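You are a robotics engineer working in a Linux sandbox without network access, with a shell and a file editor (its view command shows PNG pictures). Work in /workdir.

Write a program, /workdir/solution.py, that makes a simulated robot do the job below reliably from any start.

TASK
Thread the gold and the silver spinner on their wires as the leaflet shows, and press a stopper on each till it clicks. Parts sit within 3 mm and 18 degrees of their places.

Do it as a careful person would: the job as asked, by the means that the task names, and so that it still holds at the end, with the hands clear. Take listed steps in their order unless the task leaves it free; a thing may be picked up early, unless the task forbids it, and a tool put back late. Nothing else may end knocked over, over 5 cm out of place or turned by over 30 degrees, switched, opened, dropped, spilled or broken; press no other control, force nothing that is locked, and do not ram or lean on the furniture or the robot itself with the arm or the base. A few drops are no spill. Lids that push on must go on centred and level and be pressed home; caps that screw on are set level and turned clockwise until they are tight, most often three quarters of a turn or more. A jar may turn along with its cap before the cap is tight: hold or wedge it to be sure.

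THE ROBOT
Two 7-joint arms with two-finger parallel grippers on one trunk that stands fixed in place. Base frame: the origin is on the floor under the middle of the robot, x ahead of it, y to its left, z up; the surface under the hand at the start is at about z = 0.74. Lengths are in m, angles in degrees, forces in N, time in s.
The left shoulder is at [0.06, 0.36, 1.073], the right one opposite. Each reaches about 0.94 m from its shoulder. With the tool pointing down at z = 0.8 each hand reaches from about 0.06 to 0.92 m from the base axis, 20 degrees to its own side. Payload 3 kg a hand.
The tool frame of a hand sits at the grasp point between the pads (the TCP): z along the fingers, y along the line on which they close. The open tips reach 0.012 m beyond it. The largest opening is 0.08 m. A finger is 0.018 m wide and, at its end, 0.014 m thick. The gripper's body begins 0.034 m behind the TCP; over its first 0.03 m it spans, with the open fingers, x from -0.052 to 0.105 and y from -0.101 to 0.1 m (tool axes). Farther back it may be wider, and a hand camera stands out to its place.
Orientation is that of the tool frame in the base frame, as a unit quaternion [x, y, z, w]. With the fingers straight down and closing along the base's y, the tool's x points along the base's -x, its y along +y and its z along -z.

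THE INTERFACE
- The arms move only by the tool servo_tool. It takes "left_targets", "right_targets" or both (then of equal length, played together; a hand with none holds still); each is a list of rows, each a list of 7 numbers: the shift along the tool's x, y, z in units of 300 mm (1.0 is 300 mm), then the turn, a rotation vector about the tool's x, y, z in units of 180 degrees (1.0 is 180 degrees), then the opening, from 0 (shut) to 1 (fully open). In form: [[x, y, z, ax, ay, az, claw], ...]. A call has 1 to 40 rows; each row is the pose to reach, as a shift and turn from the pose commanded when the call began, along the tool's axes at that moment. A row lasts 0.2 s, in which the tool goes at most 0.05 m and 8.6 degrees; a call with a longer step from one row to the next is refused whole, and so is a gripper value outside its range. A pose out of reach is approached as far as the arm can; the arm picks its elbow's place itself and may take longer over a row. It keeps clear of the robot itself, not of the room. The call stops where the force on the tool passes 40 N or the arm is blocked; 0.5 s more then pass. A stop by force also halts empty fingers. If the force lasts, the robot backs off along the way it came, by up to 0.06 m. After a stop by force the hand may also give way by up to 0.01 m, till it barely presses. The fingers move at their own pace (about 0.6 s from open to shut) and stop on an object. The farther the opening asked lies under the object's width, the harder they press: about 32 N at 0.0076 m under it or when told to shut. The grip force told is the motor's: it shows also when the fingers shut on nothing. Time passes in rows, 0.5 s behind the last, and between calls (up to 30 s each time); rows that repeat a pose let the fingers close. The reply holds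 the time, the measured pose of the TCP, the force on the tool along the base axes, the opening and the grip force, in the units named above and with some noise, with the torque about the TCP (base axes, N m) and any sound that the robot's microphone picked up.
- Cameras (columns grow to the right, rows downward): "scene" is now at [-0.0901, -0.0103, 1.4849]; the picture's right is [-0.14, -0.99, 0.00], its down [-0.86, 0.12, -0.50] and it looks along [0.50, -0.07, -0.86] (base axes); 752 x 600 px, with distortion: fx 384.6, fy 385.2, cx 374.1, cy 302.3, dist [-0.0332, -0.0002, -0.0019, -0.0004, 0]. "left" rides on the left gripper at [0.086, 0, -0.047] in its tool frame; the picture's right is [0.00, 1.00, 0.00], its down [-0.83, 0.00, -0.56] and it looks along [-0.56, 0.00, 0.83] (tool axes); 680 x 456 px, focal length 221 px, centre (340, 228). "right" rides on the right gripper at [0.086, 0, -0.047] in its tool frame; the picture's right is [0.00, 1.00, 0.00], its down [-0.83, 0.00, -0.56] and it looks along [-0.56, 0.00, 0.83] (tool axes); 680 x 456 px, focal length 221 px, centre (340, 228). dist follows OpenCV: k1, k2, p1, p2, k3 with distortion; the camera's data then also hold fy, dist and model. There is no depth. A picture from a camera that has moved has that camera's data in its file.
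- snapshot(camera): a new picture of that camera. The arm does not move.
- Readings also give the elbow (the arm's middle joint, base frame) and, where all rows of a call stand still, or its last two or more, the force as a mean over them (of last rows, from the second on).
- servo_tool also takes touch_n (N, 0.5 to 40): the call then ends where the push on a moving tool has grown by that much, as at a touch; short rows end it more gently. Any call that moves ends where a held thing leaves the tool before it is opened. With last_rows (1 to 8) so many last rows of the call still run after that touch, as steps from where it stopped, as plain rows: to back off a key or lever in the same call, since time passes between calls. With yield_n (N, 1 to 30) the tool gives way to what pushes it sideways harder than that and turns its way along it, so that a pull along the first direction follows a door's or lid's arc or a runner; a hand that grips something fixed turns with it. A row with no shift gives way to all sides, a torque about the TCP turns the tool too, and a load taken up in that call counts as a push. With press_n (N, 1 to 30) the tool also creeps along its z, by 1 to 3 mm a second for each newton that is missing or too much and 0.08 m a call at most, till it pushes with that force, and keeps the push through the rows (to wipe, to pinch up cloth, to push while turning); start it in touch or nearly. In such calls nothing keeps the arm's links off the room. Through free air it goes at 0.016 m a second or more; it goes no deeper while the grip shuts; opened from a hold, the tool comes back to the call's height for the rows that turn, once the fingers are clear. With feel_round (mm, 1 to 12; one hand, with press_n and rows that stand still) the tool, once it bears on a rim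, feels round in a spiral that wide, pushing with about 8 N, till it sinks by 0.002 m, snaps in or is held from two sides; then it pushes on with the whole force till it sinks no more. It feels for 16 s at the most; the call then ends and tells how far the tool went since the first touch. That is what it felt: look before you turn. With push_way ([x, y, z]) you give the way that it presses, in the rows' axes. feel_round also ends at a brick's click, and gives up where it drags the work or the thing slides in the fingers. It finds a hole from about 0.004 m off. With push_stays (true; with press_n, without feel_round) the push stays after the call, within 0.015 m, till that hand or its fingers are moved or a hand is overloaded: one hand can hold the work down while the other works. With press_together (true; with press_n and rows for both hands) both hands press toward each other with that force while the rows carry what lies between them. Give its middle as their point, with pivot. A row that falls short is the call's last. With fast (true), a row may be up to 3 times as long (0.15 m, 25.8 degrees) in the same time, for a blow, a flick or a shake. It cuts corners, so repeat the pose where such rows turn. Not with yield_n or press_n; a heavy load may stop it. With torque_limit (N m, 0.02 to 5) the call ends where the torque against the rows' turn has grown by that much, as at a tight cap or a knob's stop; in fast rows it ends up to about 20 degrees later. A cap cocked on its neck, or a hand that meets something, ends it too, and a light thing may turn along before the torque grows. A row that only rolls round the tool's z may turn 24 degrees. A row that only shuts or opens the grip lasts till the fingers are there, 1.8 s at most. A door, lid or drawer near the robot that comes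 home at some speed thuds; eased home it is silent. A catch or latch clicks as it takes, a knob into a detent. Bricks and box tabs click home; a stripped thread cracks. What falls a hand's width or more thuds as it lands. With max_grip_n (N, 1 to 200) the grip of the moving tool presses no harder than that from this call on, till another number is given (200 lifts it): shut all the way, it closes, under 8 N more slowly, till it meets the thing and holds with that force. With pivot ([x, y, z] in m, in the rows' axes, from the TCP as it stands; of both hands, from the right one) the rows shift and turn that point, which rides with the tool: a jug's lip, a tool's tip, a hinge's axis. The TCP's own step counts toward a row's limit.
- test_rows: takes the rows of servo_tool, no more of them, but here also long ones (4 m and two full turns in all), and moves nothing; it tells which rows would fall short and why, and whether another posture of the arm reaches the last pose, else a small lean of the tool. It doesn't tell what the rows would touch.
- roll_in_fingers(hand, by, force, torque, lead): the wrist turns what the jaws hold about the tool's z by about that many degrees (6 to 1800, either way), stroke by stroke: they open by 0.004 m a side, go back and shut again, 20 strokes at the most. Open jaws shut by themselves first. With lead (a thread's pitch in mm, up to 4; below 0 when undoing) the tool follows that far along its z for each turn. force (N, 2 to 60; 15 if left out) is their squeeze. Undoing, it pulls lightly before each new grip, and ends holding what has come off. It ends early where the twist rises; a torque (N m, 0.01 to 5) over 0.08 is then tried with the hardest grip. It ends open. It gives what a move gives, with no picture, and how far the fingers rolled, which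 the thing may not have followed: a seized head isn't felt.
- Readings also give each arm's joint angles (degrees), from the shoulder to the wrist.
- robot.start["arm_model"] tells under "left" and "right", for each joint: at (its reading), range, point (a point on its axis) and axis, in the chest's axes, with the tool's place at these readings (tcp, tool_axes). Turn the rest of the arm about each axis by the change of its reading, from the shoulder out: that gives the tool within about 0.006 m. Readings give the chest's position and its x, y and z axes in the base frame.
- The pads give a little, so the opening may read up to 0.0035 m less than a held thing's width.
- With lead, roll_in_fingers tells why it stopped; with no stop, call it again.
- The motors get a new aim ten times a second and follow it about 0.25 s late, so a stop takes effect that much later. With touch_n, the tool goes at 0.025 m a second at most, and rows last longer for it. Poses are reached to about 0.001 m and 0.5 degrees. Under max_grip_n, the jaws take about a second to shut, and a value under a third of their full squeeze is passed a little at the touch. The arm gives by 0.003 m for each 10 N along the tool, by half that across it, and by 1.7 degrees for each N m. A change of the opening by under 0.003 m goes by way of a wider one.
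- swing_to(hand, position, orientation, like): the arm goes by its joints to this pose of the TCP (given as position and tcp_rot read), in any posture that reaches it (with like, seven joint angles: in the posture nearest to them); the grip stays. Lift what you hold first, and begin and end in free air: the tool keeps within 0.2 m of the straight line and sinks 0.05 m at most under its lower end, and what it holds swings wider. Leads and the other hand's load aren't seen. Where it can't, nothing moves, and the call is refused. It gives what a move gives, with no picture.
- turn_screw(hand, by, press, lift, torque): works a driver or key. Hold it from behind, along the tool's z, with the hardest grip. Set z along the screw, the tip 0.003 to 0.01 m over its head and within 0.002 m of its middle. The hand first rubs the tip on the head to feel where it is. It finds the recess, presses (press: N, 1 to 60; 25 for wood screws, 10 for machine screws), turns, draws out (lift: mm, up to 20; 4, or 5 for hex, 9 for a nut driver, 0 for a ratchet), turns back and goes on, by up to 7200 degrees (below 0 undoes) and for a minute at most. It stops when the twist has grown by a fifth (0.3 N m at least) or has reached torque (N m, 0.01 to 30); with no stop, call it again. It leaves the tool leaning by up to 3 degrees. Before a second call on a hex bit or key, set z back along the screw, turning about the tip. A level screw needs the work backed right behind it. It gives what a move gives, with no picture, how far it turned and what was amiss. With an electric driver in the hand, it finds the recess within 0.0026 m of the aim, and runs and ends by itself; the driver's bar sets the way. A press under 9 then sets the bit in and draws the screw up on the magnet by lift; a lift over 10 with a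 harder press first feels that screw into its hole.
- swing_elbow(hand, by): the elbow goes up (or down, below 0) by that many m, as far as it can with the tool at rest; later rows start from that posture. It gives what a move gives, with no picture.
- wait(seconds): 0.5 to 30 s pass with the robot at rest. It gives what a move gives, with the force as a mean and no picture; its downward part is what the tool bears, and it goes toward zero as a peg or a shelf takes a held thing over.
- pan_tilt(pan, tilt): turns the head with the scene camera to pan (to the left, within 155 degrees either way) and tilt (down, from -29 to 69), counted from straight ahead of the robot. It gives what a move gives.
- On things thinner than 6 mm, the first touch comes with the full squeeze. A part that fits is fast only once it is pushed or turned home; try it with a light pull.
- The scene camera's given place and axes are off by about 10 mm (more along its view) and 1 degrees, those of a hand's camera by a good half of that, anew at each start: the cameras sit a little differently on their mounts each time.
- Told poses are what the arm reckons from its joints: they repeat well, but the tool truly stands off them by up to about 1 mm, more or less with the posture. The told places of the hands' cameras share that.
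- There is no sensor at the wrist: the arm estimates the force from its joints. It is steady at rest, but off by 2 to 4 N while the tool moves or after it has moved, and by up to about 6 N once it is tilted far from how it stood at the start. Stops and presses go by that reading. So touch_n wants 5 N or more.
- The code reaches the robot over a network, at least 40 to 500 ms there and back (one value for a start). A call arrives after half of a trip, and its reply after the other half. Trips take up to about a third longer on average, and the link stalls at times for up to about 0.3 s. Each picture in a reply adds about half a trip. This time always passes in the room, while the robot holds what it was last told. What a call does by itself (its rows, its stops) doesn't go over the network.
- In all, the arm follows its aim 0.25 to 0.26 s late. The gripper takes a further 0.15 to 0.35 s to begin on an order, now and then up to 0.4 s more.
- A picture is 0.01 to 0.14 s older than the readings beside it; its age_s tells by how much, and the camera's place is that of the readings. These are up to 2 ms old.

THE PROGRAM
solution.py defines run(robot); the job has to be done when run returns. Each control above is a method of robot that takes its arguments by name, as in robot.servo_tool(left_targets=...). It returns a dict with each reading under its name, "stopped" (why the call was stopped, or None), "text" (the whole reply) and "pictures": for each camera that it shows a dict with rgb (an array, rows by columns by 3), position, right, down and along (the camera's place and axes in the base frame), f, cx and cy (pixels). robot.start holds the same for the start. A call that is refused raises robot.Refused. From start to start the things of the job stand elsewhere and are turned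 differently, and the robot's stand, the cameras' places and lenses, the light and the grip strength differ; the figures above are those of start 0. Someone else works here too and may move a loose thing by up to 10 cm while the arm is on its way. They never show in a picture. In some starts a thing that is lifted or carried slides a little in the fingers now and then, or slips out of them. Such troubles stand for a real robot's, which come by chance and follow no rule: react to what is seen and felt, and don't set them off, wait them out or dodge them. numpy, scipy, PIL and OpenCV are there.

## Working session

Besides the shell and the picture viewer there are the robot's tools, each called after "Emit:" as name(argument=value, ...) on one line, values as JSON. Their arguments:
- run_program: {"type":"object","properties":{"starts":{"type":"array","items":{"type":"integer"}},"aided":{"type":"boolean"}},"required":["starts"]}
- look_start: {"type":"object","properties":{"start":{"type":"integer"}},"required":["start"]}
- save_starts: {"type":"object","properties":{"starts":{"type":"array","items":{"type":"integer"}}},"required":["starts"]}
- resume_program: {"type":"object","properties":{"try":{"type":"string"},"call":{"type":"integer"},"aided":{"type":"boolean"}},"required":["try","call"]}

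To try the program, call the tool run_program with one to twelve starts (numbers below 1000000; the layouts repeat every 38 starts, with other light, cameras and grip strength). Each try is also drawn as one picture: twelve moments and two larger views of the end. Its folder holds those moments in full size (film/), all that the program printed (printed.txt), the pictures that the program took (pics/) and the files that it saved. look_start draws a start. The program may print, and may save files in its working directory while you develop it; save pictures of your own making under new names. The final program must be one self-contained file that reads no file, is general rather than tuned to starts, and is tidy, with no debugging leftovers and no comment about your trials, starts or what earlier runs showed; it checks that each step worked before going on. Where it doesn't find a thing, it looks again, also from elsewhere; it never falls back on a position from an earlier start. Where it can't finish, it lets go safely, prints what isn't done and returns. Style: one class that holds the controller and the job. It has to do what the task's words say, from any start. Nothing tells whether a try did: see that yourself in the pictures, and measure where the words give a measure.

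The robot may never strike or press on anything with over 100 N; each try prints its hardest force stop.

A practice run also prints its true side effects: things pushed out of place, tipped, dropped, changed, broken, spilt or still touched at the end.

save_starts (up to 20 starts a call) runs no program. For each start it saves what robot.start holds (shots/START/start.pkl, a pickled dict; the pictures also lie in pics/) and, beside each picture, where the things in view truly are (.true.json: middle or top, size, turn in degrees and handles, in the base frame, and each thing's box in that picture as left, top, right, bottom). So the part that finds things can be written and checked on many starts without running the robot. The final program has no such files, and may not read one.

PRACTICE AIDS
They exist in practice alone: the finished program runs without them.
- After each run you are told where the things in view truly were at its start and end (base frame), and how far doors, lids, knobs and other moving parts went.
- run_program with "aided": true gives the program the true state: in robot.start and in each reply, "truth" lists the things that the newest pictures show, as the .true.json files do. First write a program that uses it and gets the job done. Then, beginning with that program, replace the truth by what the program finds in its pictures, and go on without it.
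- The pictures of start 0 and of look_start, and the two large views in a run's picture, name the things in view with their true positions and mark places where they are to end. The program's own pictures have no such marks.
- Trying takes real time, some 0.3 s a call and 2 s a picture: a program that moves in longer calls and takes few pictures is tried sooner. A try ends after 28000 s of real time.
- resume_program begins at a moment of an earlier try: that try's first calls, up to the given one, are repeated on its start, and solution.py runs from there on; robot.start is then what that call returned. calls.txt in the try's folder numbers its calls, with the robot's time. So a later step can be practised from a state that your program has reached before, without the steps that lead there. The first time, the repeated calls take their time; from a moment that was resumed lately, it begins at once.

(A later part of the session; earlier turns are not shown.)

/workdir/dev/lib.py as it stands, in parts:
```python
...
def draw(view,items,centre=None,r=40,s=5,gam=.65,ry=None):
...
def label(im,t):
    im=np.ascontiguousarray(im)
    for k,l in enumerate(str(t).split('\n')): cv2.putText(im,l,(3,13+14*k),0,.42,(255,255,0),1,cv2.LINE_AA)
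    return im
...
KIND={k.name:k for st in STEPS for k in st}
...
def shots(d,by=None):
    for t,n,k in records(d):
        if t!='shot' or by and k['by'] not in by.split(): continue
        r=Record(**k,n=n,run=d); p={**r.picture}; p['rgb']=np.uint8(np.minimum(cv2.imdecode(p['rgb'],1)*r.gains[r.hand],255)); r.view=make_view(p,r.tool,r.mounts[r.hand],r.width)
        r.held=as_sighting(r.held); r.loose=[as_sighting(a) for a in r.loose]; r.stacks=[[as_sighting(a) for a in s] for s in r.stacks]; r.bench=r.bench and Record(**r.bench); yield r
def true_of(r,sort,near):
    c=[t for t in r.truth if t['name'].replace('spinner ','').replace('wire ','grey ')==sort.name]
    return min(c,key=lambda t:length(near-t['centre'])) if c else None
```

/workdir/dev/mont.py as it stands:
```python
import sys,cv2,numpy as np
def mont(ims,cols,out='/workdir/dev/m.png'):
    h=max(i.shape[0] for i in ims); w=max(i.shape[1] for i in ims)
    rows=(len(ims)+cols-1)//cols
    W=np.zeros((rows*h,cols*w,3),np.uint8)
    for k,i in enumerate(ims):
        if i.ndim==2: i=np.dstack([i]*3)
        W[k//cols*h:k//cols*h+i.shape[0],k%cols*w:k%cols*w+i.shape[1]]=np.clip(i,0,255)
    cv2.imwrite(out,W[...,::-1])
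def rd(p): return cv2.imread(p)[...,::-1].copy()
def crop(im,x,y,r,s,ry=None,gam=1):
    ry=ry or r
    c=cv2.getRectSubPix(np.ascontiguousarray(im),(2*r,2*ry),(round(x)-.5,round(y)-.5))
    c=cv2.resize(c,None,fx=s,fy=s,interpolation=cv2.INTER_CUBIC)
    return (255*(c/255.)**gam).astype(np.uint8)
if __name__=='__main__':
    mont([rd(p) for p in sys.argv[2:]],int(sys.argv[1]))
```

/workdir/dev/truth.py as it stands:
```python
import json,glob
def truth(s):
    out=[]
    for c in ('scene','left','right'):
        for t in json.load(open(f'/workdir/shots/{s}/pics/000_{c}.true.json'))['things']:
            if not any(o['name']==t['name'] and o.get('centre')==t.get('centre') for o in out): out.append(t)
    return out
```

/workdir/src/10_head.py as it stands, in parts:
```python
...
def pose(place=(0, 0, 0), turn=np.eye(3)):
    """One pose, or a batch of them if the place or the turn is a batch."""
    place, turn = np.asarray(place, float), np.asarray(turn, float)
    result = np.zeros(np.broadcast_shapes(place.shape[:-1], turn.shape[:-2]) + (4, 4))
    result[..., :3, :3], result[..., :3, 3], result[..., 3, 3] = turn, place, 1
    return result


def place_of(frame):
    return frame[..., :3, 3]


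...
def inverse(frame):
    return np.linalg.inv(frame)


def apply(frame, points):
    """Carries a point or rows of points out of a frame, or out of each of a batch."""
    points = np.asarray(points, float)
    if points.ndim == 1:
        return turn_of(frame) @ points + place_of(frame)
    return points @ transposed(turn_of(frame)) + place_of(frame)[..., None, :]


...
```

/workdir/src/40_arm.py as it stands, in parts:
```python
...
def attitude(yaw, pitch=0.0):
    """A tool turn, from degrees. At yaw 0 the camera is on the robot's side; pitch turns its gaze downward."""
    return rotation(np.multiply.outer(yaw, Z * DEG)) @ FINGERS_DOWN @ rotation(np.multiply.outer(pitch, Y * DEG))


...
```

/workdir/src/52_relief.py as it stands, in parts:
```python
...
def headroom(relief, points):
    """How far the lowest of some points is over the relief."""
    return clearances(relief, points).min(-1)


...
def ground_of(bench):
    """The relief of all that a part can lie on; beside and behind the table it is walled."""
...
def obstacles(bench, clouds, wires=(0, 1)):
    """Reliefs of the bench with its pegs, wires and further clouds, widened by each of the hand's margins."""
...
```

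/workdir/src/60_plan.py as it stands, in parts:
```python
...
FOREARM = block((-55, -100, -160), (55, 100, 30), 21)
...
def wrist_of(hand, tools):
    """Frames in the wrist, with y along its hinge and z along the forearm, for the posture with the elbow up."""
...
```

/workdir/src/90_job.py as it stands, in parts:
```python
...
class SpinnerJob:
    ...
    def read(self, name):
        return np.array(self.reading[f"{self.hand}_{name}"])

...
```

```bash
cd /workdir; grep -v set_jaws runs/014*/out.txt | cut -c1-260
```

```text
 110   244 resumed 0.00043588989435423587
 110   244 place_jig [455.9 -42.5 740. ] t0 y-7 
 114   250 sight blue bead 0.76 [ 667.4 -193.8  754.2] t0 y0 TRUE err [ 2.4  0.2 -5.8] t0 y-83 
 116   253 sight blue bead 0.69 [ 664.6 -194.1  759.7] t0 y-0 TRUE err [-0.4 -0.1 -0.3] t0 y-83 
 118   255 sight blue bead 0.63 [ 664.8 -194.2  759.5] t0 y0 TRUE err [-0.2 -0.2 -0.5] t0 y-83 
down1 [0.  0.1 0. ] [-0.1  0.1  0. ] [ 0.1 -0.2  0. ] [0.1 0.  0. ] [0.  0.  0.1] [0.1 0.  0. ]
x1 [-0.1 -0.3  0.1] [ 0.2 -0.3  0.1] [0.5 0.5 0.2] [ 0.1 -0.5  0.2] [0.1 0.  0.1] [ 0.  -0.1  0.2] [0.2 0.2 0.1]
y1 [0.3 0.2 0.3] [0.4 0.2 0. ] [0.5 0.  0. ] [0.4 0.1 0.1] [0.3 0.3 0.1] [0.3 0.1 0.1] [0.1 0.3 0.2]
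up2 [-0.1  0.3  0.1] [-0.1  0.2  0. ] [-0.1  0.2  0.2] [0.2 0.2 0. ] [-0.3  0.1 -0.1]
down2 [0.  0.  0.1] [0.  0.3 0.2] [-0.1  0.2  0.1] [-0.1  0.2  0.1] [0.1 0.  0.2]
still [0.1 0.  0.2] [0.1 0.  0.2] [0.1 0.  0.2]
dz [-0.3 12.8]:10.4 [ 0.3 12.5]:10.4 [-1.  11.3]:10.6 [-0.2 10.6]:10.6 [-0.2  9.2]:10.6 [-0.1  7.6]:10.8 [0.1 7.2]:10.8 [-0.3  5.9]:10.6 [-0.5  4.1]:10.6 [0.4 3. ]:10.6 [0.4 1.8]:10.8
 214   402   ! stopped in row 3 (right hand): the held thing left the tool; the commanded pose is now the measured one None [ 663.2 -195.3  765.8] [1.8, -0.3, 0.4]
dx [-10.3   7.6]:0.0 [-7.5  6.6]:0.0 [-5.7  6.4]:0.0 [-4.1  7.2]:0.0 [-1.8  6.3]:0.0 [-0.4  7. ]:0.0 [2.2 7. ]:0.0 [5.5 6.8]:0.0 [8.3 7.2]:0.0 [9. 7.]:0.0 [10.   7.4]:0.0
 243   451 sight silver blade 0.56 [ 656.3 -110.2  745.2] t41 y51 TRUE err [ 0.6  0.3 -1.2] t40 y52 
 245   453 sight silver blade 0.57 [ 656.5 -110.   744.7] t41 y51 TRUE err [ 0.8  0.5 -1.6] t40 y52 
 247   456 sight silver blade 0.47 [ 656.1 -110.1  745.4] t41 y52 TRUE err [ 0.4  0.4 -0.9] t40 y52 
 253   465 creep False 764.5:0/0 763.6:1/1 762.7:1/1 762.3:3/1 762.2:5/1
 255   465   ! stopped in row 8 (right hand): the arm was blocked (forearm on something outside); the commanded pose is now the measured one None [683.6 -66.3 765.1] [1.0, -0.1, -0.9]
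.0, 59.7]
hardest press of base, trunk or arm so far: 37 N
stops so far: 1
stopped in row 8 (right hand): the arm was blocked (forearm on something outside); the commanded pose is now the measured one [683.6 -66.3 765.1] [ 1.  -0.1 -0.9]
{'name': 'silver spinner blade', 'centre': [0.668, -0.092, 0.744], 'size': [0.035, 0.024, 0.04], 'yaw': 51.0, 'tilt': 40, 'foot_top_z': [0.718, 0.771]}
 260   473 sight silver blade 0.54 [ 655.9 -106.9  745.1] t40 y51 TRUE err [ 0.3  0.5 -1.4] t40 y51 
 262   476 sight silver blade 0.56 [ 655.6 -106.9  745.6] t40 y50 TRUE err [ 0.1  0.4 -1. ] t40 y51 
 264   478 sight silver blade 0.48 [ 655.2 -107.1  746.1] t41 y51 TRUE err [-0.3  0.2 -0.3] t40 y51 
 270   487 creep False 765.4:0/0 763.8:-0/1 762.9:-0/0 762.5:2/1 762.1:4/0
 272   487   ! stopped in row 9 (right hand): the arm was blocked; the commanded pose is now the measured one None [701.3 -81.9 759. ] [0.3, 0.4, -1.8]
 0.0, 1.0]]
head pan, tilt: [-8.0, 59.7]
hardest press of base, trunk or arm so far: 37 N
stops so far: 2
stopped in row 9 (right hand): the arm was blocked; the commanded pose is now the measured one [701.3 -81.9 759. ] [ 0.3  0.4 -1.8]
{'name': 'silver spinner blade', 'centre': [0.668, -0.092, 0.744], 'size': [0.035, 0.024, 0.04], 'yaw': 51.0, 'tilt': 40, 'foot_top_z': [0.718, 0.771]}
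 274   492 END cpu 5 [1, 0]
```

```bash
cd /workdir; export OMP_NUM_THREADS=1; awk '$1>=275' runs/012_start0/out.txt | grep -v "can_reach\|would\|creep\|fit_jig\|^ *File\|^    " | head -52 | cut -c1-140; python - <<'E'
exec(open('/workdir/dev/lib.py').read())
S=list(shots('012_start0','examine')); ims=[]
for r in S[-9:]:
    k=KIND['yellow bead']; t=true_of(r,k,place_of(r.tool)); ims.append(label(draw(r.view,[],np.array(t['centre']),r=22,s=3),'%d t%d'%(r.n,t['tilt'])))
mont(ims,9)
T=pose([.6836,-.0663,.7651],attitude(20,-20)); W=wrist_of('right',T); b=r.bench; b.ground=ground_of(b)
print(apply(inverse(W),apply(b.jig,[.055,0,.143]))*1e3,headroom(obstacles(b,[])[14],apply(W,FOREARM)))
E
```

```text
Trying again: the red bead isn't where it was seen.
Trying again: the green bead isn't on its wire.
 275   568 sight_on_wire brass body 0.38 dz-0.0 [401.1 -35.5 814.8] t1 y173 TRUE err [-0.9 -0.5 -0.2] t0 y-4 
 275   568 ===== yellow bead
 275   568 plan_carry l c8.2(4.2,0.7) p-30>-30 w14 o[4.5 9. ] (11s)
 281   589 sight yellow bead 0.37 [684.  270.6 755. ] t0 y-0 TRUE err [ 0.  -0.4  0. ] t0 y-96 
 283   591 sight yellow bead 0.35 [684.1 270.1 754.5] t0 y-0 TRUE err [ 0.1 -0.9 -0.5] t0 y-96 
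 285   594 sight yellow bead 0.33 [684.2 269.9 754.3] t0 y-0 TRUE err [ 0.2 -1.1 -0.7] t0 y-96 
 285   594 plan_carry l c9.5(4.4,0.7) p-30>-30 w14 o[6. 9.] (10s)
 291   612 set_jaws width 12.5 F[-1.3  0.   1.5] 
 297   621 sight_in_hand 0.47 moved [ 3.4 -0.1 -2.4] turned [0. 0. 0.] TRUE err [ 3.4 -0.5 -0.7] t0 y-130 
 299   624 sight_in_hand 0.48 moved [-0.5 -0.1  0.6] turned [0. 0. 0.] TRUE err [ 3.3 -0.4 -1. ] t0 y-129 
 305   632 sight_in_hand 0.50 moved [-0.7  0.1  0.4] turned [0. 0. 0.] TRUE err [ 2.   0.2 -0.8] t0 y-129 
 311   640 sight_in_hand 0.48 moved [ 0.8  0.  -0.6] turned [0. 0. 0.] TRUE err [ 2.5  0.1 -1.1] t0 y-129 
 317   648 sight_in_hand 0.50 moved [-0.7  0.   0.6] turned [0. 0. 0.] TRUE err [ 2.  -0.3 -1.3] t0 y-129 
 323   657 sight_in_hand 0.48 moved [ 0.8 -0.  -0.7] turned [0. 0. 0.] TRUE err [ 2.6  0.3 -1.3] t0 y-130 
 329   665 sight_in_hand 0.50 moved [ 1.  -0.2 -0.6] turned [0. 0. 0.] TRUE err [ 4.1 -0.5 -1.4] t0 y-130 
 343   692 sight_on_wire yellow bead -0.35 dz16.7 [400.8 -35.6 850.9] t0 y173 TRUE err [  0.8 -65.6 104.9] t114 y104 
 347   701 sight_on_wire yellow bead -0.30 dz0.5 [401.1 -35.1 834.7] t0 y173 TRUE err [  1.1 -65.1  88.7] t114 y104 
 351   708 sight_on_wire yellow bead -0.36 dz1.0 [400.8 -35.1 835.2] t0 y173 TRUE err [  0.8 -65.1  89.2] t114 y104 
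Trying again: the yellow bead isn't on its wire.
 352   710 ===== yellow bead
 385   768 find_parts 11 of 12 grey:0.45 whit:0.41 (41s)
 385   768 plan_carry r c4.6(1.1,1.3) p7>-50 w14 o[-1.5  9. ] (6s)
 390   803 sight yellow bead 0.50 [399.6  29.1 746.2] t60 y0 TRUE err [-0.4 -0.9  0.2] t114 y104 
 392   806 sight yellow bead 0.52 [399.6  29.3 746.1] t60 y-0 TRUE err [-0.4 -0.7  0.1] t114 y104 
 394   808 sight yellow bead 0.52 [399.6  29.4 746. ] t66 y3 TRUE err [-0.4 -0.6 -0. ] t114 y104 
 394   808 plan_carry l c8.9(1.5,5.2) p-14>-80 w14 o[1.5 9. ] (10s)
 395   808 plan_carry l c11.4(2.8,4.2) p44>-70 w14 o[-6.  9.] (9s)
 396   808 plan_carry r c12.2(2.4,5.5) p44>-70 w14 o[-6.  9.] (12s)
 402   846 sight yellow bead 0.53 [399.7  29.5 745.9] t66 y-0 TRUE err [-0.3 -0.5 -0.1] t114 y104 
 404   849 sight yellow bead 0.51 [399.7  29.5 745.8] t66 y-0 TRUE err [-0.3 -0.5 -0.2] t114 y104 
 406   851 sight yellow bead 0.51 [399.7  29.4 745.8] t66 y3 TRUE err [-0.3 -0.6 -0.2] t114 y104 
 406   851 plan_carry r c11.8(2.0,5.5) p44>-70 w14 o[-6.  9.] (12s)
 412   871 set_jaws width 12.5 F[0.9 4.6 2.5] 
 418   881 sight_in_hand 0.10 moved [ 3.7  0.2 -2.2] turned [-0.  0.  0.] TRUE err [ 2.9 -0.4 -1.4] t123 y95 
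 420   884 sight_in_hand -0.20 moved [ 2.4  0.2 -1.5] turned [-0.  0.  0.] TRUE err [ 6.   0.9 -2.7] t123 y94 
 428   896   ! None thud [399.9 -36.8 858.3] [-0.5, -1.1, -2.4]
 433   908 sight_on_wire yellow bead -0.30 dz13.9 [401.  -35.8 848.1] t0 y173 TRUE err [  24.  -186.8  102.1] t90 y-150 
 437   914 sight_on_wire yellow bead -0.48 dz2.2 [400.9 -35.4 836.4] t0 y173 TRUE err [  23.9 -186.4   90.4] t90 y-150 
 441   922 sight_on_wire yellow bead -0.28 dz-0.3 [401.3 -35.8 833.9] t0 y173 TRUE err [  24.3 -186.8   87.9] t90 y-150 
Trying again: the yellow bead isn't on its wire.
 442   925 ===== yellow bead
 475   984 find_parts 11 of 12  (42s)
 475   984 plan_carry l c6.6(1.0,1.4) p39>-50 w14 o[-6.  9.] (4s)
 479  1019 sight yellow bead 0.59 [376.8 151.3 746.4] t25 y1 TRUE err [-0.2  0.3  0.4] t90 y-150 
 481  1022 sight yellow bead 0.60 [376.6 151.3 746.4] t90 y-0 TRUE err [-0.4  0.3  0.4] t90 y-150 
 483  1024 sight yellow bead 0.57 [376.6 151.4 746.6] t90 y-0 TRUE err [-0.4  0.4  0.6] t90 y-150 
 483  1024 plan_carry l c5.1(0.4,1.3) p40>-50 w14 o[-4.5  9. ] 
 488  1031 sight yellow bead 0.59 [376.8 151.3 746.3] t90 y-0 TRUE err [-0.2  0.3  0.3] t90 y-150 
 490  1034 sight yellow bead 0.59 [376.8 151.3 746.2] t90 y0 TRUE err [-0.2  0.3  0.2] t90 y-150 
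 492  1036 sight yellow bead 0.57 [376.9 151.3 746. ] t90 y-0 TRUE err [-0.1  0.3  0. ] t90 y-150 
[-13.07 -88.68  41.26] 0.006999691844810085
```

View /workdir/dev/m.png

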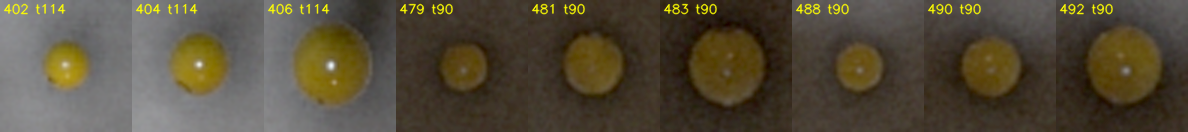

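```bash
cd /workdir && wc -l src/*.py dev/*.py && cat src/10_head.py src/20_shapes.py src/25_kit.py
```

```text
    99 src/10_head.py
   103 src/20_shapes.py
    32 src/25_kit.py
    83 src/27_parts.py
   136 src/30_vision.py
    94 src/35_camera.py
    50 src/40_arm.py
    71 src/50_scene.py
    56 src/52_relief.py
   173 src/55_find.py
   187 src/60_plan.py
   463 src/90_job.py
    37 dev/base.py
    30 dev/blade0.py
    15 dev/blade1.py
     9 dev/body0.py
    22 dev/body1.py
     7 dev/bore0.py
    48 dev/cal0.py
     8 dev/cal9.py
    18 dev/edge0.py
    71 dev/exp1.py
    24 dev/exp2.py
    27 dev/exp3.py
    19 dev/exp4.py
    23 dev/exp5.py
    19 dev/fing0.py
    25 dev/fix0.py
    17 dev/grid.py
    41 dev/jig0.py
    23 dev/leaf0.py
    88 dev/lib.py
    34 dev/meas.py
     9 dev/meas2.py
    17 dev/mont.py
    17 dev/ortho0.py
    30 dev/pad0.py
     9 dev/pad9.py
    15 dev/part0.py
    14 dev/part1.py
     4 dev/part2.py
     9 dev/part3.py
    12 dev/part4.py
    12 dev/plan0.py
    15 dev/scene0.py
     4 dev/sub.py
     9 dev/tab0.py
    80 dev/trace.py
     7 dev/truth.py
     5 dev/v8.py
  2420 total
"""Threads the gold and the silver pike spinner on the jig's wires and caps them.

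All lengths are in metres and all poses are 4 x 4 matrices in the base frame,
unless a name or a docstring says otherwise.
"""
import itertools
from types import SimpleNamespace as Record

import cv2
import numpy as np
from scipy import ndimage
from scipy.optimize import least_squares
from scipy.spatial.transform import Rotation

MM = 1e-3
DEG = np.pi / 180
X, Y, Z = np.eye(3)
TABLE = 0.74


# ---------------------------------------------------------------- geometry

def dot(a, b):
    return np.einsum("...i,...i->...", a, b)


def length(vector):
    return np.sqrt(dot(vector, vector))


def unit(vector):
    return vector / (length(vector)[..., None] + 1e-12)


def rotation(vector):
    return Rotation.from_rotvec(vector).as_matrix()


def spun(degrees):
    """Turns about z."""
    return rotation(np.multiply.outer(degrees, DEG * Z))


def rotation_vector(matrix):
    return Rotation.from_matrix(matrix).as_rotvec()


def angle_between(a, b):
    return np.arccos(np.clip(dot(unit(a), unit(b)), -1, 1))


def pose(place=(0, 0, 0), turn=np.eye(3)):
    """One pose, or a batch of them if the place or the turn is a batch."""
    place, turn = np.asarray(place, float), np.asarray(turn, float)
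    result = np.zeros(np.broadcast_shapes(place.shape[:-1], turn.shape[:-2]) + (4, 4))
    result[..., :3, :3], result[..., :3, 3], result[..., 3, 3] = turn, place, 1
    return result


def place_of(frame):
    return frame[..., :3, 3]


def turn_of(frame):
    return frame[..., :3, :3]


def transposed(matrices):
    return np.ascontiguousarray(np.swapaxes(matrices, -1, -2))


def inverse(frame):
    return np.linalg.inv(frame)


def apply(frame, points):
    """Carries a point or rows of points out of a frame, or out of each of a batch."""
    points = np.asarray(points, float)
    if points.ndim == 1:
        return turn_of(frame) @ points + place_of(frame)
    return points @ transposed(turn_of(frame)) + place_of(frame)[..., None, :]


def shifted(frame, shift):
    return pose(place_of(frame) + shift, turn_of(frame))


def altered(record, **changes):
    return Record(**{**vars(record), **changes})


def grid(*axes):
    return np.stack(np.meshgrid(*axes, indexing="ij"), -1).reshape(-1, len(axes))


def spaced(low, high, step):
    return np.linspace(low, high, 1 + int(np.ceil(np.linalg.norm(np.subtract(high, low)) / step)))


# ---------------------------------------------------------------- shapes
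# A shape is what a thing shows of itself as edges. Its makers take millimetres.
# A crease row: point, tangent, the normals of two faces, and the least cosine
# between one of these and the line of sight at which the crease is seen.
# A flank row (the side of a turned part): centre, radius, normal (outward, up).

def line(start, end, count, face=Z, least=-1.0):
    start, end = np.array(start, float), np.array(end, float)
    return [[*(start + (end - start) * (k + 0.5) / count) * MM, *unit(end - start), *face, *face, least]
            for k in range(count)]


def frame_lines(corners, step):
    return [row for a, b in zip(corners, np.roll(corners, -1, axis=0))
            for row in line(a, b, max(2, round(np.linalg.norm(b - a) / step)))]


def rectangle(x, y, z, half_x, half_y, step):
    return frame_lines([(x + i * half_x, y + j * half_y, z) for i, j in ((-1, -1), (1, -1), (1, 1), (-1, 1))], step)


def ring(radius, z, slopes, count, least=0.1):
    """A circle round the z axis; slopes are the elevations of its two faces' normals in degrees."""
    rows = []
    for angle in (np.arange(count) + 0.5) * 2 * np.pi / count:
        out = np.cos(angle) * X + np.sin(angle) * Y
        first, second = (np.cos(s * DEG) * out + np.sin(s * DEG) * Z for s in slopes)
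        rows.append([*(radius * out + z * Z) * MM, *np.cross(Z, out), *first, *second, least])
    return rows


def flank(profile, step, x=0.0):
    """The side of a turned part from its profile of (radius, z) pairs, bottom first."""
    rows = []
    for low, high in itertools.pairwise(np.array(profile, float)):
        count = max(1, round(np.linalg.norm(high - low) / step))
        widening, rise = unit(high - low)
        for radius, z in low + np.outer((np.arange(count) + 0.5) / count, high - low):
            rows.append([x * MM, 0, z * MM, radius * MM, rise, -widening])
    return rows


def shape(creases=(), flanks=(), ball=0.0, stripes=()):
    """Stripes are crease rows that show as thin dark lines."""
    return Record(creases=np.reshape([*stripes, *creases], (-1, 13)), stripes=len(stripes),
                  flanks=np.reshape(flanks, (-1, 6)), ball=ball * MM)


def outline(form, poses, eye):
    """For a batch of poses: edge points, the normals of their planes of sight, and which are seen."""
    eye = np.einsum("bji,bj->bi", turn_of(poses), eye - place_of(poses))[:, None]
    rows = form.creases
    sight = unit(eye - rows[:, :3])
    points = [np.broadcast_to(rows[:, :3], sight.shape)]
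    normals = [np.cross(rows[:, 3:6], sight)]
    seen = [np.maximum(dot(sight, rows[:, 6:9]), dot(sight, rows[:, 9:12])) > rows[:, 12]]
    if len(form.flanks):
        centre, (radius, outward, upward) = form.flanks[:, :3], form.flanks[:, 3:].T
        reach = eye - centre
        toward = unit(reach * [1, 1, 0])
        cosine = (radius - upward * reach[..., 2] / outward) / np.hypot(reach[..., 0], reach[..., 1])
        sine = np.sqrt(np.clip(1 - cosine ** 2, 0, 1))
        for side in (-1, 1):
            out = np.clip(cosine, -1, 1)[..., None] * toward + sine[..., None] * (toward @ spun(side * 90))
            points.append(centre + radius[:, None] * out)
            normals.append(outward[:, None] * out + upward[:, None] * Z)
            seen.append(sine > 0.3)
    if form.ball:
        toward = unit(eye)
        first = unit(np.cross(toward, Z + 1e-3 * X))
        angles = np.arange(28)[:, None] * 2 * np.pi / 28
        sine = form.ball / np.linalg.norm(eye, axis=-1, keepdims=True)
        out = sine * toward + np.sqrt(np.abs(1 - sine ** 2)) * (np.cos(angles) * first
                                                               + np.sin(angles) * np.cross(toward, first))
        points.append(form.ball * out)
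        normals.append(out)
        seen.append(np.abs(out[..., 2]) < 0.92)
    return (apply(poses, np.concatenate(points, 1)),
            np.concatenate(normals, 1) @ transposed(turn_of(poses)), np.concatenate(seen, 1))


def turned(profile):
    """Points that cover a turned solid densely, from its profile of (radius, z) pairs."""
    radius, z = np.vstack([spaced(low, high, 0.7) for low, high in itertools.pairwise(profile)]).T
    turns = rotation(np.outer(spaced(0, 2 * np.pi, 0.7 / radius.max()), Z))
    return apply(pose(turn=turns), np.outer(radius, X) + np.outer(z, Z)).reshape(-1, 3) * MM


def block(low, high, step):
    """Points that cover the faces of a box."""
    points = grid(*(spaced(a, b, step) for a, b in zip(low, high)))
    return points[np.any((points == low) | (points == high), axis=1)] * MM


def sparse(points, count):
    """So many of the points, spread as widely as can be."""
    chosen, distance = [], np.full(len(points), np.inf)
    for _ in range(count):
        chosen.append(points[distance.argmax()])
        distance = np.minimum(distance, np.linalg.norm(points - chosen[-1], axis=1))
    return np.array(chosen)


# ---------------------------------------------------------------- the bench

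def pads_shape(opening):
    edges = np.array([[(9.5, 2, 10.1), (9.5, 7, 10.1)], [(9.5, 9.08, 8), (9.5, 9.08, -3.5)],
                      [(7.5, 8.15, -4.9), (-6.5, 8.15, -4.9)], [(-8.1, 2, -4.9), (-8.1, 7, -4.9)]])
    return shape([row for side in (-1, 1) for start, end in (edges + Y * opening / 2 / MM) * [1, side, 1]
                  for row in line(start, end, 6)])


def leaflet_panel(left, right, bottom, top, step):
    return frame_lines([u * X + v * LEAFLET_UP for u, v in ((left, bottom), (right, bottom), (right, top), (left, top))],
                       step)


WIRE_X, WIRE_TIP, CHUCK_TOP, BOARD_TOP, COLLAR_TOP = 55 * MM, 143 * MM, 47 * MM, 9 * MM, 15 * MM
LEAFLET_UP = rotation(-30 * DEG * X) @ Z
# The pegs of the right board in millimetres (x, y, top); the left board mirrors them.
PEGS = np.array([(-60, 45, 28), (0, -25, 28), (0, 45, 28), (55, 45, 60), (-60, -25, 38), (60, -25, 27), (-60, -65, 29)])

TABLE_SHAPE = shape(line((-400, -590, 0), (-400, 440, 0), 30) + line((-240, 600, 0), (380, 600, 0), 20)
                    + line((-390, -600, 0), (380, -600, 0), 20))
LEAFLET_SHAPE = shape(leaflet_panel(-210.5, 210.5, 5.5, 320, 30) + leaflet_panel(9.3, 192.4, 16, 84.8, 15))
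BOARD_SHAPE = shape(rectangle(0, 0, 7, 99.8, 89.6, 12) + rectangle(0, -79.2, 7.6, 42.7, 7.2, 12))


def jig_shape(bare_from):
    """The jig's two labels, and its wires from the heights at which they are bare."""
    return shape([row for x in (-55, 55) for row in rectangle(x, -25.4, 25.2, 32.25, 9.72, 5)],
                 [row for x, low in zip((-55, 55), bare_from) if low < 138 * MM
                  for row in flank([(1, low / MM), (1, 141)], 3, x)])
```

```bash
cd /workdir && cat src/27_parts.py src/30_vision.py src/35_camera.py
```

```text
# ---------------------------------------------------------------- the kit
# A part's frame has its origin in the middle of the bore, and z up along the bore as it sits on the wire.

def family(name, profile, form, mouths, tilts, leaf=np.empty((0, 3)), waist=0.0):
    """What parts of one form share. Mouths are the open ends (1 is the top), tilts the turns about y at
    which such a part rests, and the waist is the height at which it is gripped."""
    core, half = turned([(1.5, profile[0][1]), *profile, (1.5, profile[-1][1])]), profile[-1][1]
    outside = sparse(np.vstack([core, leaf]), 80)
    middle = (outside.min(0) + outside.max(0)) / 2 * bool(len(leaf))
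    inside = sparse(leaf if len(leaf) else core, 40)
    bores = [row for end in mouths for row in ring(1.6, end * (half - 0.9), (end * 90,) * 2, 10, least=0.6)]
    return Record(family=name, shape=form, core=core, leaf=leaf, mouths=mouths, tilts=tilts, waist=waist * MM,
                  detail=altered(form, creases=np.vstack([form.creases, bores])),
                  half=half * MM, radius=max(profile)[0] * MM, outside=outside, middle=middle,
                  inside=0.6 * inside + 0.4 * inside.mean(0), extent=np.linalg.norm(outside - middle, axis=1).max())


def bead(radius, half):
    profile = [(np.sqrt(radius ** 2 - z ** 2), z) for z in np.linspace(-half, half, 9)]
    return family("bead", profile, shape(ball=radius - 0.2), [1, -1], [0])


def body():
    profile = [(5.3, -13), (6.7, -11), (6.8, -8), (6.75, -4), (6.45, 0), (5.85, 4), (4.95, 8), (2.9, 13)]
    form = shape(ring(2.9, 13, (25, 90), 12) + ring(5.3, -13, (-20, -90), 14), flank(profile, 1.5),
                 stripes=ring(6.7, -8, (0, 0), 28, least=0.15) + ring(6.7, -4, (0, 0), 28, least=0.15))
    return family("body", profile, form, [1, -1], [0, 90], waist=-5)


def stopper():
    form = shape(ring(4.1, 6.5, (45, 90), 14) + ring(5.9, 4.4, (0, 45), 18) + ring(5.9, -6.0, (0, -90), 18),
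                 flank([(5.9, -5), (5.9, 4)], 1.5))
    return family("stopper", [(6, -6.5), (6, 4.4), (4.1, 6.5)], form, [-1], [0, 90, 180])


def leaf_points(angles, share=1.0):
    """Points round a blade's leaf in millimetres, at a share of its width."""
    return ([8.6, 0, 0.65] + np.outer(1 - np.cos(angles), [11.1, 0, -17.75])
            + np.outer(share * 11.93 * np.sin(angles) * (1 - 0.23 * np.cos(angles)), Y))


def blade():
    sleeve = [(3.9, -5.4), (3.9, 5.4)]
    rim = [row for a, b in itertools.pairwise(leaf_points(np.linspace(0.25, 2 * np.pi - 0.25, 49))) for row in line(a, b, 1)]
    form = shape(rim + ring(3.9, 5.4, (0, 90), 12) + ring(3.9, -5.4, (0, -90), 12), flank(sleeve, 2))
    leaf = [leaf_points(np.linspace(0, np.pi, 90), share) * MM for share in np.linspace(-1, 1, 35)]
    return family("blade", sleeve, form, [1, -1], [-40, 120], np.vstack([*leaf, block((4, -1, 0), (9, 1, 2), 0.7)]))


def kind(name, its_family, colour):
    """A kind of part; its colour is its usual tint against the table."""
    return Record(name=f"{name} {its_family.family}", colour=np.array(colour), **vars(its_family))


LARGE, MIDDLE, SMALL, BODY, BLADE = bead(8, 7.4), bead(7, 6.4), bead(6, 5.3), body(), blade()
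LEAF_WAIST, LEAF_WIDTH = np.array([22, 0, -20.7]) * MM, 24.5 * MM
WIRES = ("gold", "silver")
# The leaflet's steps: what goes on the gold wire and what on the silver one.
STEPS = [
    (kind("red", LARGE, (-0.8, 1.3, 0.9)), kind("green", LARGE, (-0.6, -0.8, 0.35))),
    (kind("brass", BODY, (-0.75, 0.3, 1.25)), kind("nickel", BODY, (-0.25, 0.05, 0.15))),
    (kind("yellow", MIDDLE, (-0.1, 0.2, 1.6)), kind("white", MIDDLE, (0.3, 0.0, 0.0))),
    (kind("black", SMALL, (-1.3, 0.15, 0.2)), kind("blue", SMALL, (-0.75, -0.3, -0.8))),
    (kind("gold", BLADE, (-0.45, 0.3, 1.35)), kind("silver", BLADE, (-0.1, 0.05, 0.1))),
    (kind("orange", SMALL, (-0.5, 0.8, 1.15)), kind("pink", SMALL, (-0.2, 0.7, 0.0))),
    (kind("grey", stopper(), (-0.3, 0.0, -0.1)),) * 2,
]
BLADE_STEP = 4
FORK = np.array([18, 0, -1]) * MM  # where the TCP is, in a blade's frame, when the fingers straddle its leaf


def on_wire(jig, wire, height, spin=0.0):
    """The pose of a part on a wire; at spin 0 (degrees) its x points outward, as a blade's has to."""
    return jig @ pose(turn=rotation(np.pi * (1 - wire) * Z)) @ pose(WIRE_X * X + np.multiply.outer(height, Z), spun(spin))


def seat_height(step):
    """How high over the table the middle of a step's part ends."""
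    if STEPS[step][0].family == "stopper":
        return WIRE_TIP - 2.5 * MM
    return CHUCK_TOP + sum(2 * sort.half for sort, _ in STEPS[:step]) + STEPS[step][0].half


# ---------------------------------------------------------------- fitting shapes to pictures
# A view: rgb, camera (pose; x right, y down, z along), f, centre, hidden (a mask), and the marks found in it.

DIRECTIONS = 12


def project(view, points):
    """Pixels and depths of points."""
    local = np.tensordot(turn_of(view.camera), points - place_of(view.camera), (0, -1))
    depth = np.maximum(local[2], 1e-3)
    return np.stack([view.centre[k] + view.f * local[k] / depth for k in (0, 1)], -1), depth


def pixel_index(view, pixels):
    """Row and column of pixels, and whether they show the scene."""
    rows, columns = view.hidden.shape
    row = np.clip(np.rint(pixels[..., 1]), 0, rows - 1).astype(int)
    column = np.clip(np.rint(pixels[..., 0]), 0, columns - 1).astype(int)
    return row, column, ~view.hidden[row, column]


def grain_of(response):
    size = np.linalg.norm(np.atleast_3d(response)[::2, ::2], axis=-1)
    return max(np.sqrt(np.mean(size[size <= np.percentile(size, 70)] ** 2)), 2.0)


def edge_field(smooth):
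    """The strength and direction of steps in brightness and colour."""
    slopes = [cv2.Sobel(smooth, -1, *order) for order in ((1, 0), (0, 1))]
    opponents = np.float32([[0.58, 0.58, 0.58], [1.3, 0, -1.3], [0.75, -1.5, 0.75]]) / grain_of(slopes[0])
    across, down = (cv2.transform(slope, opponents) for slope in slopes)
    a, b = (across ** 2 - down ** 2).sum(2), 2 * (across * down).sum(2)
    return np.sqrt(np.hypot(a, b)), np.arctan2(b, a) / 2


def stripe_field(smooth):
    """The strength and direction of thin dark lines."""
    xx, xy, yy = (cv2.Sobel(smooth.sum(2), -1, *order) for order in ((2, 0), (1, 1), (0, 2)))
    return np.minimum(xx + yy, np.hypot(xx - yy, 2 * xy)).clip(0) / grain_of(xx), np.arctan2(2 * xy, xx - yy) / 2


def find_marks(rgb, field):
    """The crests of a field as rows of (column, row, weight) and, for each direction, a map of the nearest one."""
    strength, angle = field(cv2.GaussianBlur(rgb.astype(np.float32), (0, 0), 0.8))
    row, column = np.indices(strength.shape, dtype=np.float32)
    cosine, sine = np.cos(angle), np.sin(angle)
    ahead, behind, far_ahead, far_behind = (
        cv2.remap(strength, column + step * cosine, row + step * sine, cv2.INTER_LINEAR) for step in (1, -1, 3, -3))
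    crisp = strength - 1.3 * np.minimum(far_ahead, far_behind)
    peak = (strength > ahead) & (strength >= behind) & (crisp > 2.2)
    offset = 0.5 * (ahead - behind)[peak] / (2 * strength - ahead - behind)[peak]
    rows = np.stack([column[peak] + offset * cosine[peak], row[peak] + offset * sine[peak],
                     crisp[peak] / (crisp[peak] + 3)], 1)
    number = np.cumsum(peak).reshape(peak.shape)
    nearest = np.zeros((DIRECTIONS, *peak.shape), np.min_scalar_type(len(rows)))
    for k in range(DIRECTIONS):
        alike = peak & (np.abs(np.cos(angle - k * np.pi / DIRECTIONS)) > np.cos(21 * DEG))
        closest = ndimage.distance_transform_edt(~alike, return_distances=False, return_indices=True)
        nearest[k] = (number * alike)[tuple(closest)]
    return np.vstack([np.zeros(3), rows]), nearest


def nearest_marks(view, field, index):
    if field not in view.marks:
        view.marks[field] = find_marks(view.rgb, field)
    rows, nearest = view.marks[field]
    return rows.take(nearest[tuple(index)], axis=0)


def match(form, poses, view, width):
    """Pairs a shape's outline with a view's marks; width is the reach of a pairing in pixels."""
    points, normals, seen = outline(form, poses, place_of(view.camera))
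    pixels, depth = project(view, points)
    row, column, shown = pixel_index(view, pixels)
    flat = normals @ view.camera[:3, :2]
    scale = length(flat) + 1e-12
    direction = np.rint(np.arctan2(flat[..., 1], flat[..., 0]) * DIRECTIONS / np.pi).astype(int) % DIRECTIONS
    index = np.array([direction, row, column])
    marks = nearest_marks(view, edge_field, index)
    if form.stripes:
        marks[:, :form.stripes] = nearest_marks(view, stripe_field, index[..., :form.stripes])
    gap = marks[..., :2] - pixels
    miss = dot(gap, flat) / scale
    aside = np.maximum(dot(gap, gap) - miss ** 2 - 0.5, 0)
    support = (seen & shown) * marks[..., 2] * np.exp(-(miss ** 2 + 0.5 * aside) / (2 * width ** 2))
    return Record(points=points, pull=normals * (view.f / (depth * scale))[..., None], miss=miss,
                  support=support, seen=seen, shown=seen & shown)


def score(form, poses, views, width=0.8):
    """The share of a shape's outline that the views bear out, for a batch of poses."""
    support, count = np.zeros(len(poses)), np.zeros(len(poses))
    for view in views:
        for start in range(0, len(poses), 500):
            batch = slice(start, start + 500)
            pairs = match(form, poses[batch], view, width)
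            support[batch] += pairs.support.sum(1)
            count[batch] += pairs.shown.sum(1) + 0.1 * pairs.seen.sum(1) / len(views)
    return support / np.maximum(count, 1)


def refine(form, poses, views, slack, widths, anchors=None):
    """Draws a batch of poses onto the edges.

    slack holds the standard deviations of a pose about its anchor: three shifts and three turns.
    """
    anchors = poses if anchors is None else anchors
    stiffness = 1 / np.maximum(slack, 1e-6) ** 2
    for width in widths:
        drift = np.hstack([place_of(poses) - place_of(anchors),
                           rotation_vector(turn_of(poses) @ np.swapaxes(turn_of(anchors), -1, -2))])
        system, force = np.diag(stiffness) + np.zeros((len(poses), 6, 6)), -stiffness * drift
        for view in views:
            pairs = match(form, poses, view, width)
            slope = np.concatenate([pairs.pull, np.cross(pairs.points - place_of(poses)[:, None], pairs.pull)], -1)
            weighted = np.swapaxes(slope * (pairs.support / width ** 2)[..., None], 1, 2)
            system = system + weighted @ slope
            force = force + (weighted @ pairs.miss[..., None])[..., 0]
        step = np.linalg.solve(system, force[..., None])[..., 0]
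        poses = pose(place_of(poses) + step[:, :3], rotation(step[:, 3:]) @ turn_of(poses))
    return poses


def fit(form, guesses, views, slack, reach=3.0, keep=60):
    """The pose that explains the edges best, and its score; reach is how many pixels a guess may be off."""
    guesses = anchors = np.reshape(guesses, (-1, 4, 4))
    for width in np.geomspace(reach, 0.8, 4):
        if len(guesses) > keep:
            best = np.argsort(-score(form, guesses, views, width))[:keep]
            guesses, anchors = guesses[best], anchors[best]
        guesses = refine(form, guesses, views, slack, [width] * 3, anchors)
        keep = max(keep // 2, 4)
    scores = score(form, guesses, views)
    return guesses[scores.argmax()], scores.max()


# ---------------------------------------------------------------- the hand cameras

def told_camera(picture):
    axes = np.transpose([picture[name] for name in ("right", "down", "along")])
    return pose(picture["position"], rotation(rotation_vector(axes)))


def make_view(picture, tool, mount, opening):
    """A view from a hand camera's picture; mount is the camera's pose in the tool frame."""
    view = Record(rgb=picture["rgb"], camera=tool @ mount, tool=tool, f=picture["f"], marks={},
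                  centre=np.array([picture["cx"], picture["cy"]]) - 0.5,
                  hidden=np.pad(np.zeros(np.subtract(picture["rgb"].shape[:2], 6), bool), 3, constant_values=True))
    for side in (-1, 1):
        pad, finger = grid([-9.5, 9.5], [-0.8, 14], [-6, 10.3]), grid([-11.5, 11.5], [12, 30], [-38])
        for corners in (pad, np.vstack([grid([-9.5, 9.5], [8, 15], [10.3]), finger])):
            view.hidden |= covered(view, apply(tool, (corners * MM + Y * opening / 2) * [1, side, 1]))
    view.hidden |= covered(view, apply(tool, grid([-22, 22], [-100, 100], [-35, -50]) * MM))
    return view


def covered(view, corners):
    """The mask of the pixels that a convex solid covers."""
    ends = np.array(list(itertools.combinations(corners, 2)))
    points = np.linspace(ends[:, 0], ends[:, 1], 12).reshape(-1, 3)
    pixels, depth = project(view, points)
    mask = np.zeros(view.hidden.shape, np.uint8)
    if np.any(depth > 0.01):
        cv2.fillConvexPoly(mask, cv2.convexHull(np.rint(pixels[depth > 0.01]).astype(np.int32)), 1)
    return mask > 0


def window(view, centre, radius):
    """The part of a view that shows a ball of that radius, or None if it is out of the picture."""
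    pixel, depth = project(view, centre)
    if not np.all((pixel > 0) & (pixel < view.hidden.shape[::-1])):
        return None
    half = radius * np.hypot(view.f, pixel - view.centre) / depth + 8
    (left, top), (right, bottom) = np.maximum(pixel - half, 0).astype(int), (pixel + half).astype(int)
    hidden = np.pad(view.hidden[top:bottom, left:right][2:-2, 2:-2], 2, constant_values=True)
    return altered(view, rgb=view.rgb[top:bottom, left:right].copy(), hidden=hidden, centre=view.centre - [left, top],
                   marks={})


def windows(views, centre, radius):
    return [part for view in views if (part := window(view, centre, radius))]


def seen_tcp(views, opening):
    """Where the TCP is in the camera's axes, from the pads, which stay sharp in the mean of the views."""
    mean = altered(views[0], rgb=np.mean([view.rgb for view in views], axis=0), hidden=np.zeros_like(views[0].hidden),
                   marks={})
    guesses = shifted(mean.tool, grid(*[spaced(-24, 24, 2)] * 3) * MM)
    pads, _ = fit(pads_shape(opening), guesses, [mean], [5 * MM] * 3 + [DEG] * 3, reach=4, keep=200)
    return apply(inverse(mean.camera), place_of(pads))


def matching_spots(views):
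    """Pairs of views that show the same spot, and the two rays to it in the cameras' axes."""
    sift = cv2.SIFT_create(contrastThreshold=0.02, enable_precise_upscale=True)
    spots = []
    for view in views:
        grey = (255 * (cv2.cvtColor(view.rgb, cv2.COLOR_RGB2GRAY) / 255) ** 0.6).astype(np.uint8)
        spots.append(sift.detectAndCompute(grey, cv2.erode(np.uint8(~view.hidden), np.ones((15, 15)))))
    matches = np.array([
        (i, j, *spots[i][0][best.queryIdx].pt, *spots[j][0][best.trainIdx].pt)
        for i, j in itertools.combinations(range(len(views)), 2) if min(len(spots[i][0]), len(spots[j][0])) > 2
        for best, second in cv2.BFMatcher().knnMatch(spots[i][1], spots[j][1], k=2)
        if best.distance < 0.75 * second.distance and spots[i][0][best.queryIdx].size < 8]).reshape(-1, 3, 2)
    matches = matches[np.abs(matches[:, 1] - matches[:, 2]).max(1) > 3]
    return matches[:, 0].astype(int), np.insert((matches[:, 1:] - views[0].centre) / views[0].f, 2, 1, axis=2)


def true_mount(views, opening):
    """The camera's pose in the tool frame that puts the pads where they show and makes rays to one spot meet."""
    pairs, rays = matching_spots(views)
    tools, tcp = np.array([view.tool for view in views]), seen_tcp(views, opening)
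    told = turn_of(inverse(views[0].tool) @ views[0].camera)

    def mount(twist):
        return pose(turn=told @ rotation(twist * DEG)) @ pose(-tcp)

    def misses(twist):
        cameras = (tools @ mount(twist))[pairs]
        sights = np.einsum("npij,npj->npi", turn_of(cameras), rays)
        planes = np.cross(np.diff(place_of(cameras), axis=1), sights[:, ::-1])
        slopes = np.einsum("npji,npj->npi", turn_of(cameras), planes)[..., :2]
        return np.append(views[0].f * (sights * planes)[:, 0].sum(1) / np.linalg.norm(slopes, axis=(1, 2)), twist / 4)

    twist = np.zeros(3)
    for scale in (2, 0.8, 0.4):
        twist = least_squares(misses, twist, loss="cauchy", f_scale=scale).x
    return mount(twist)
```

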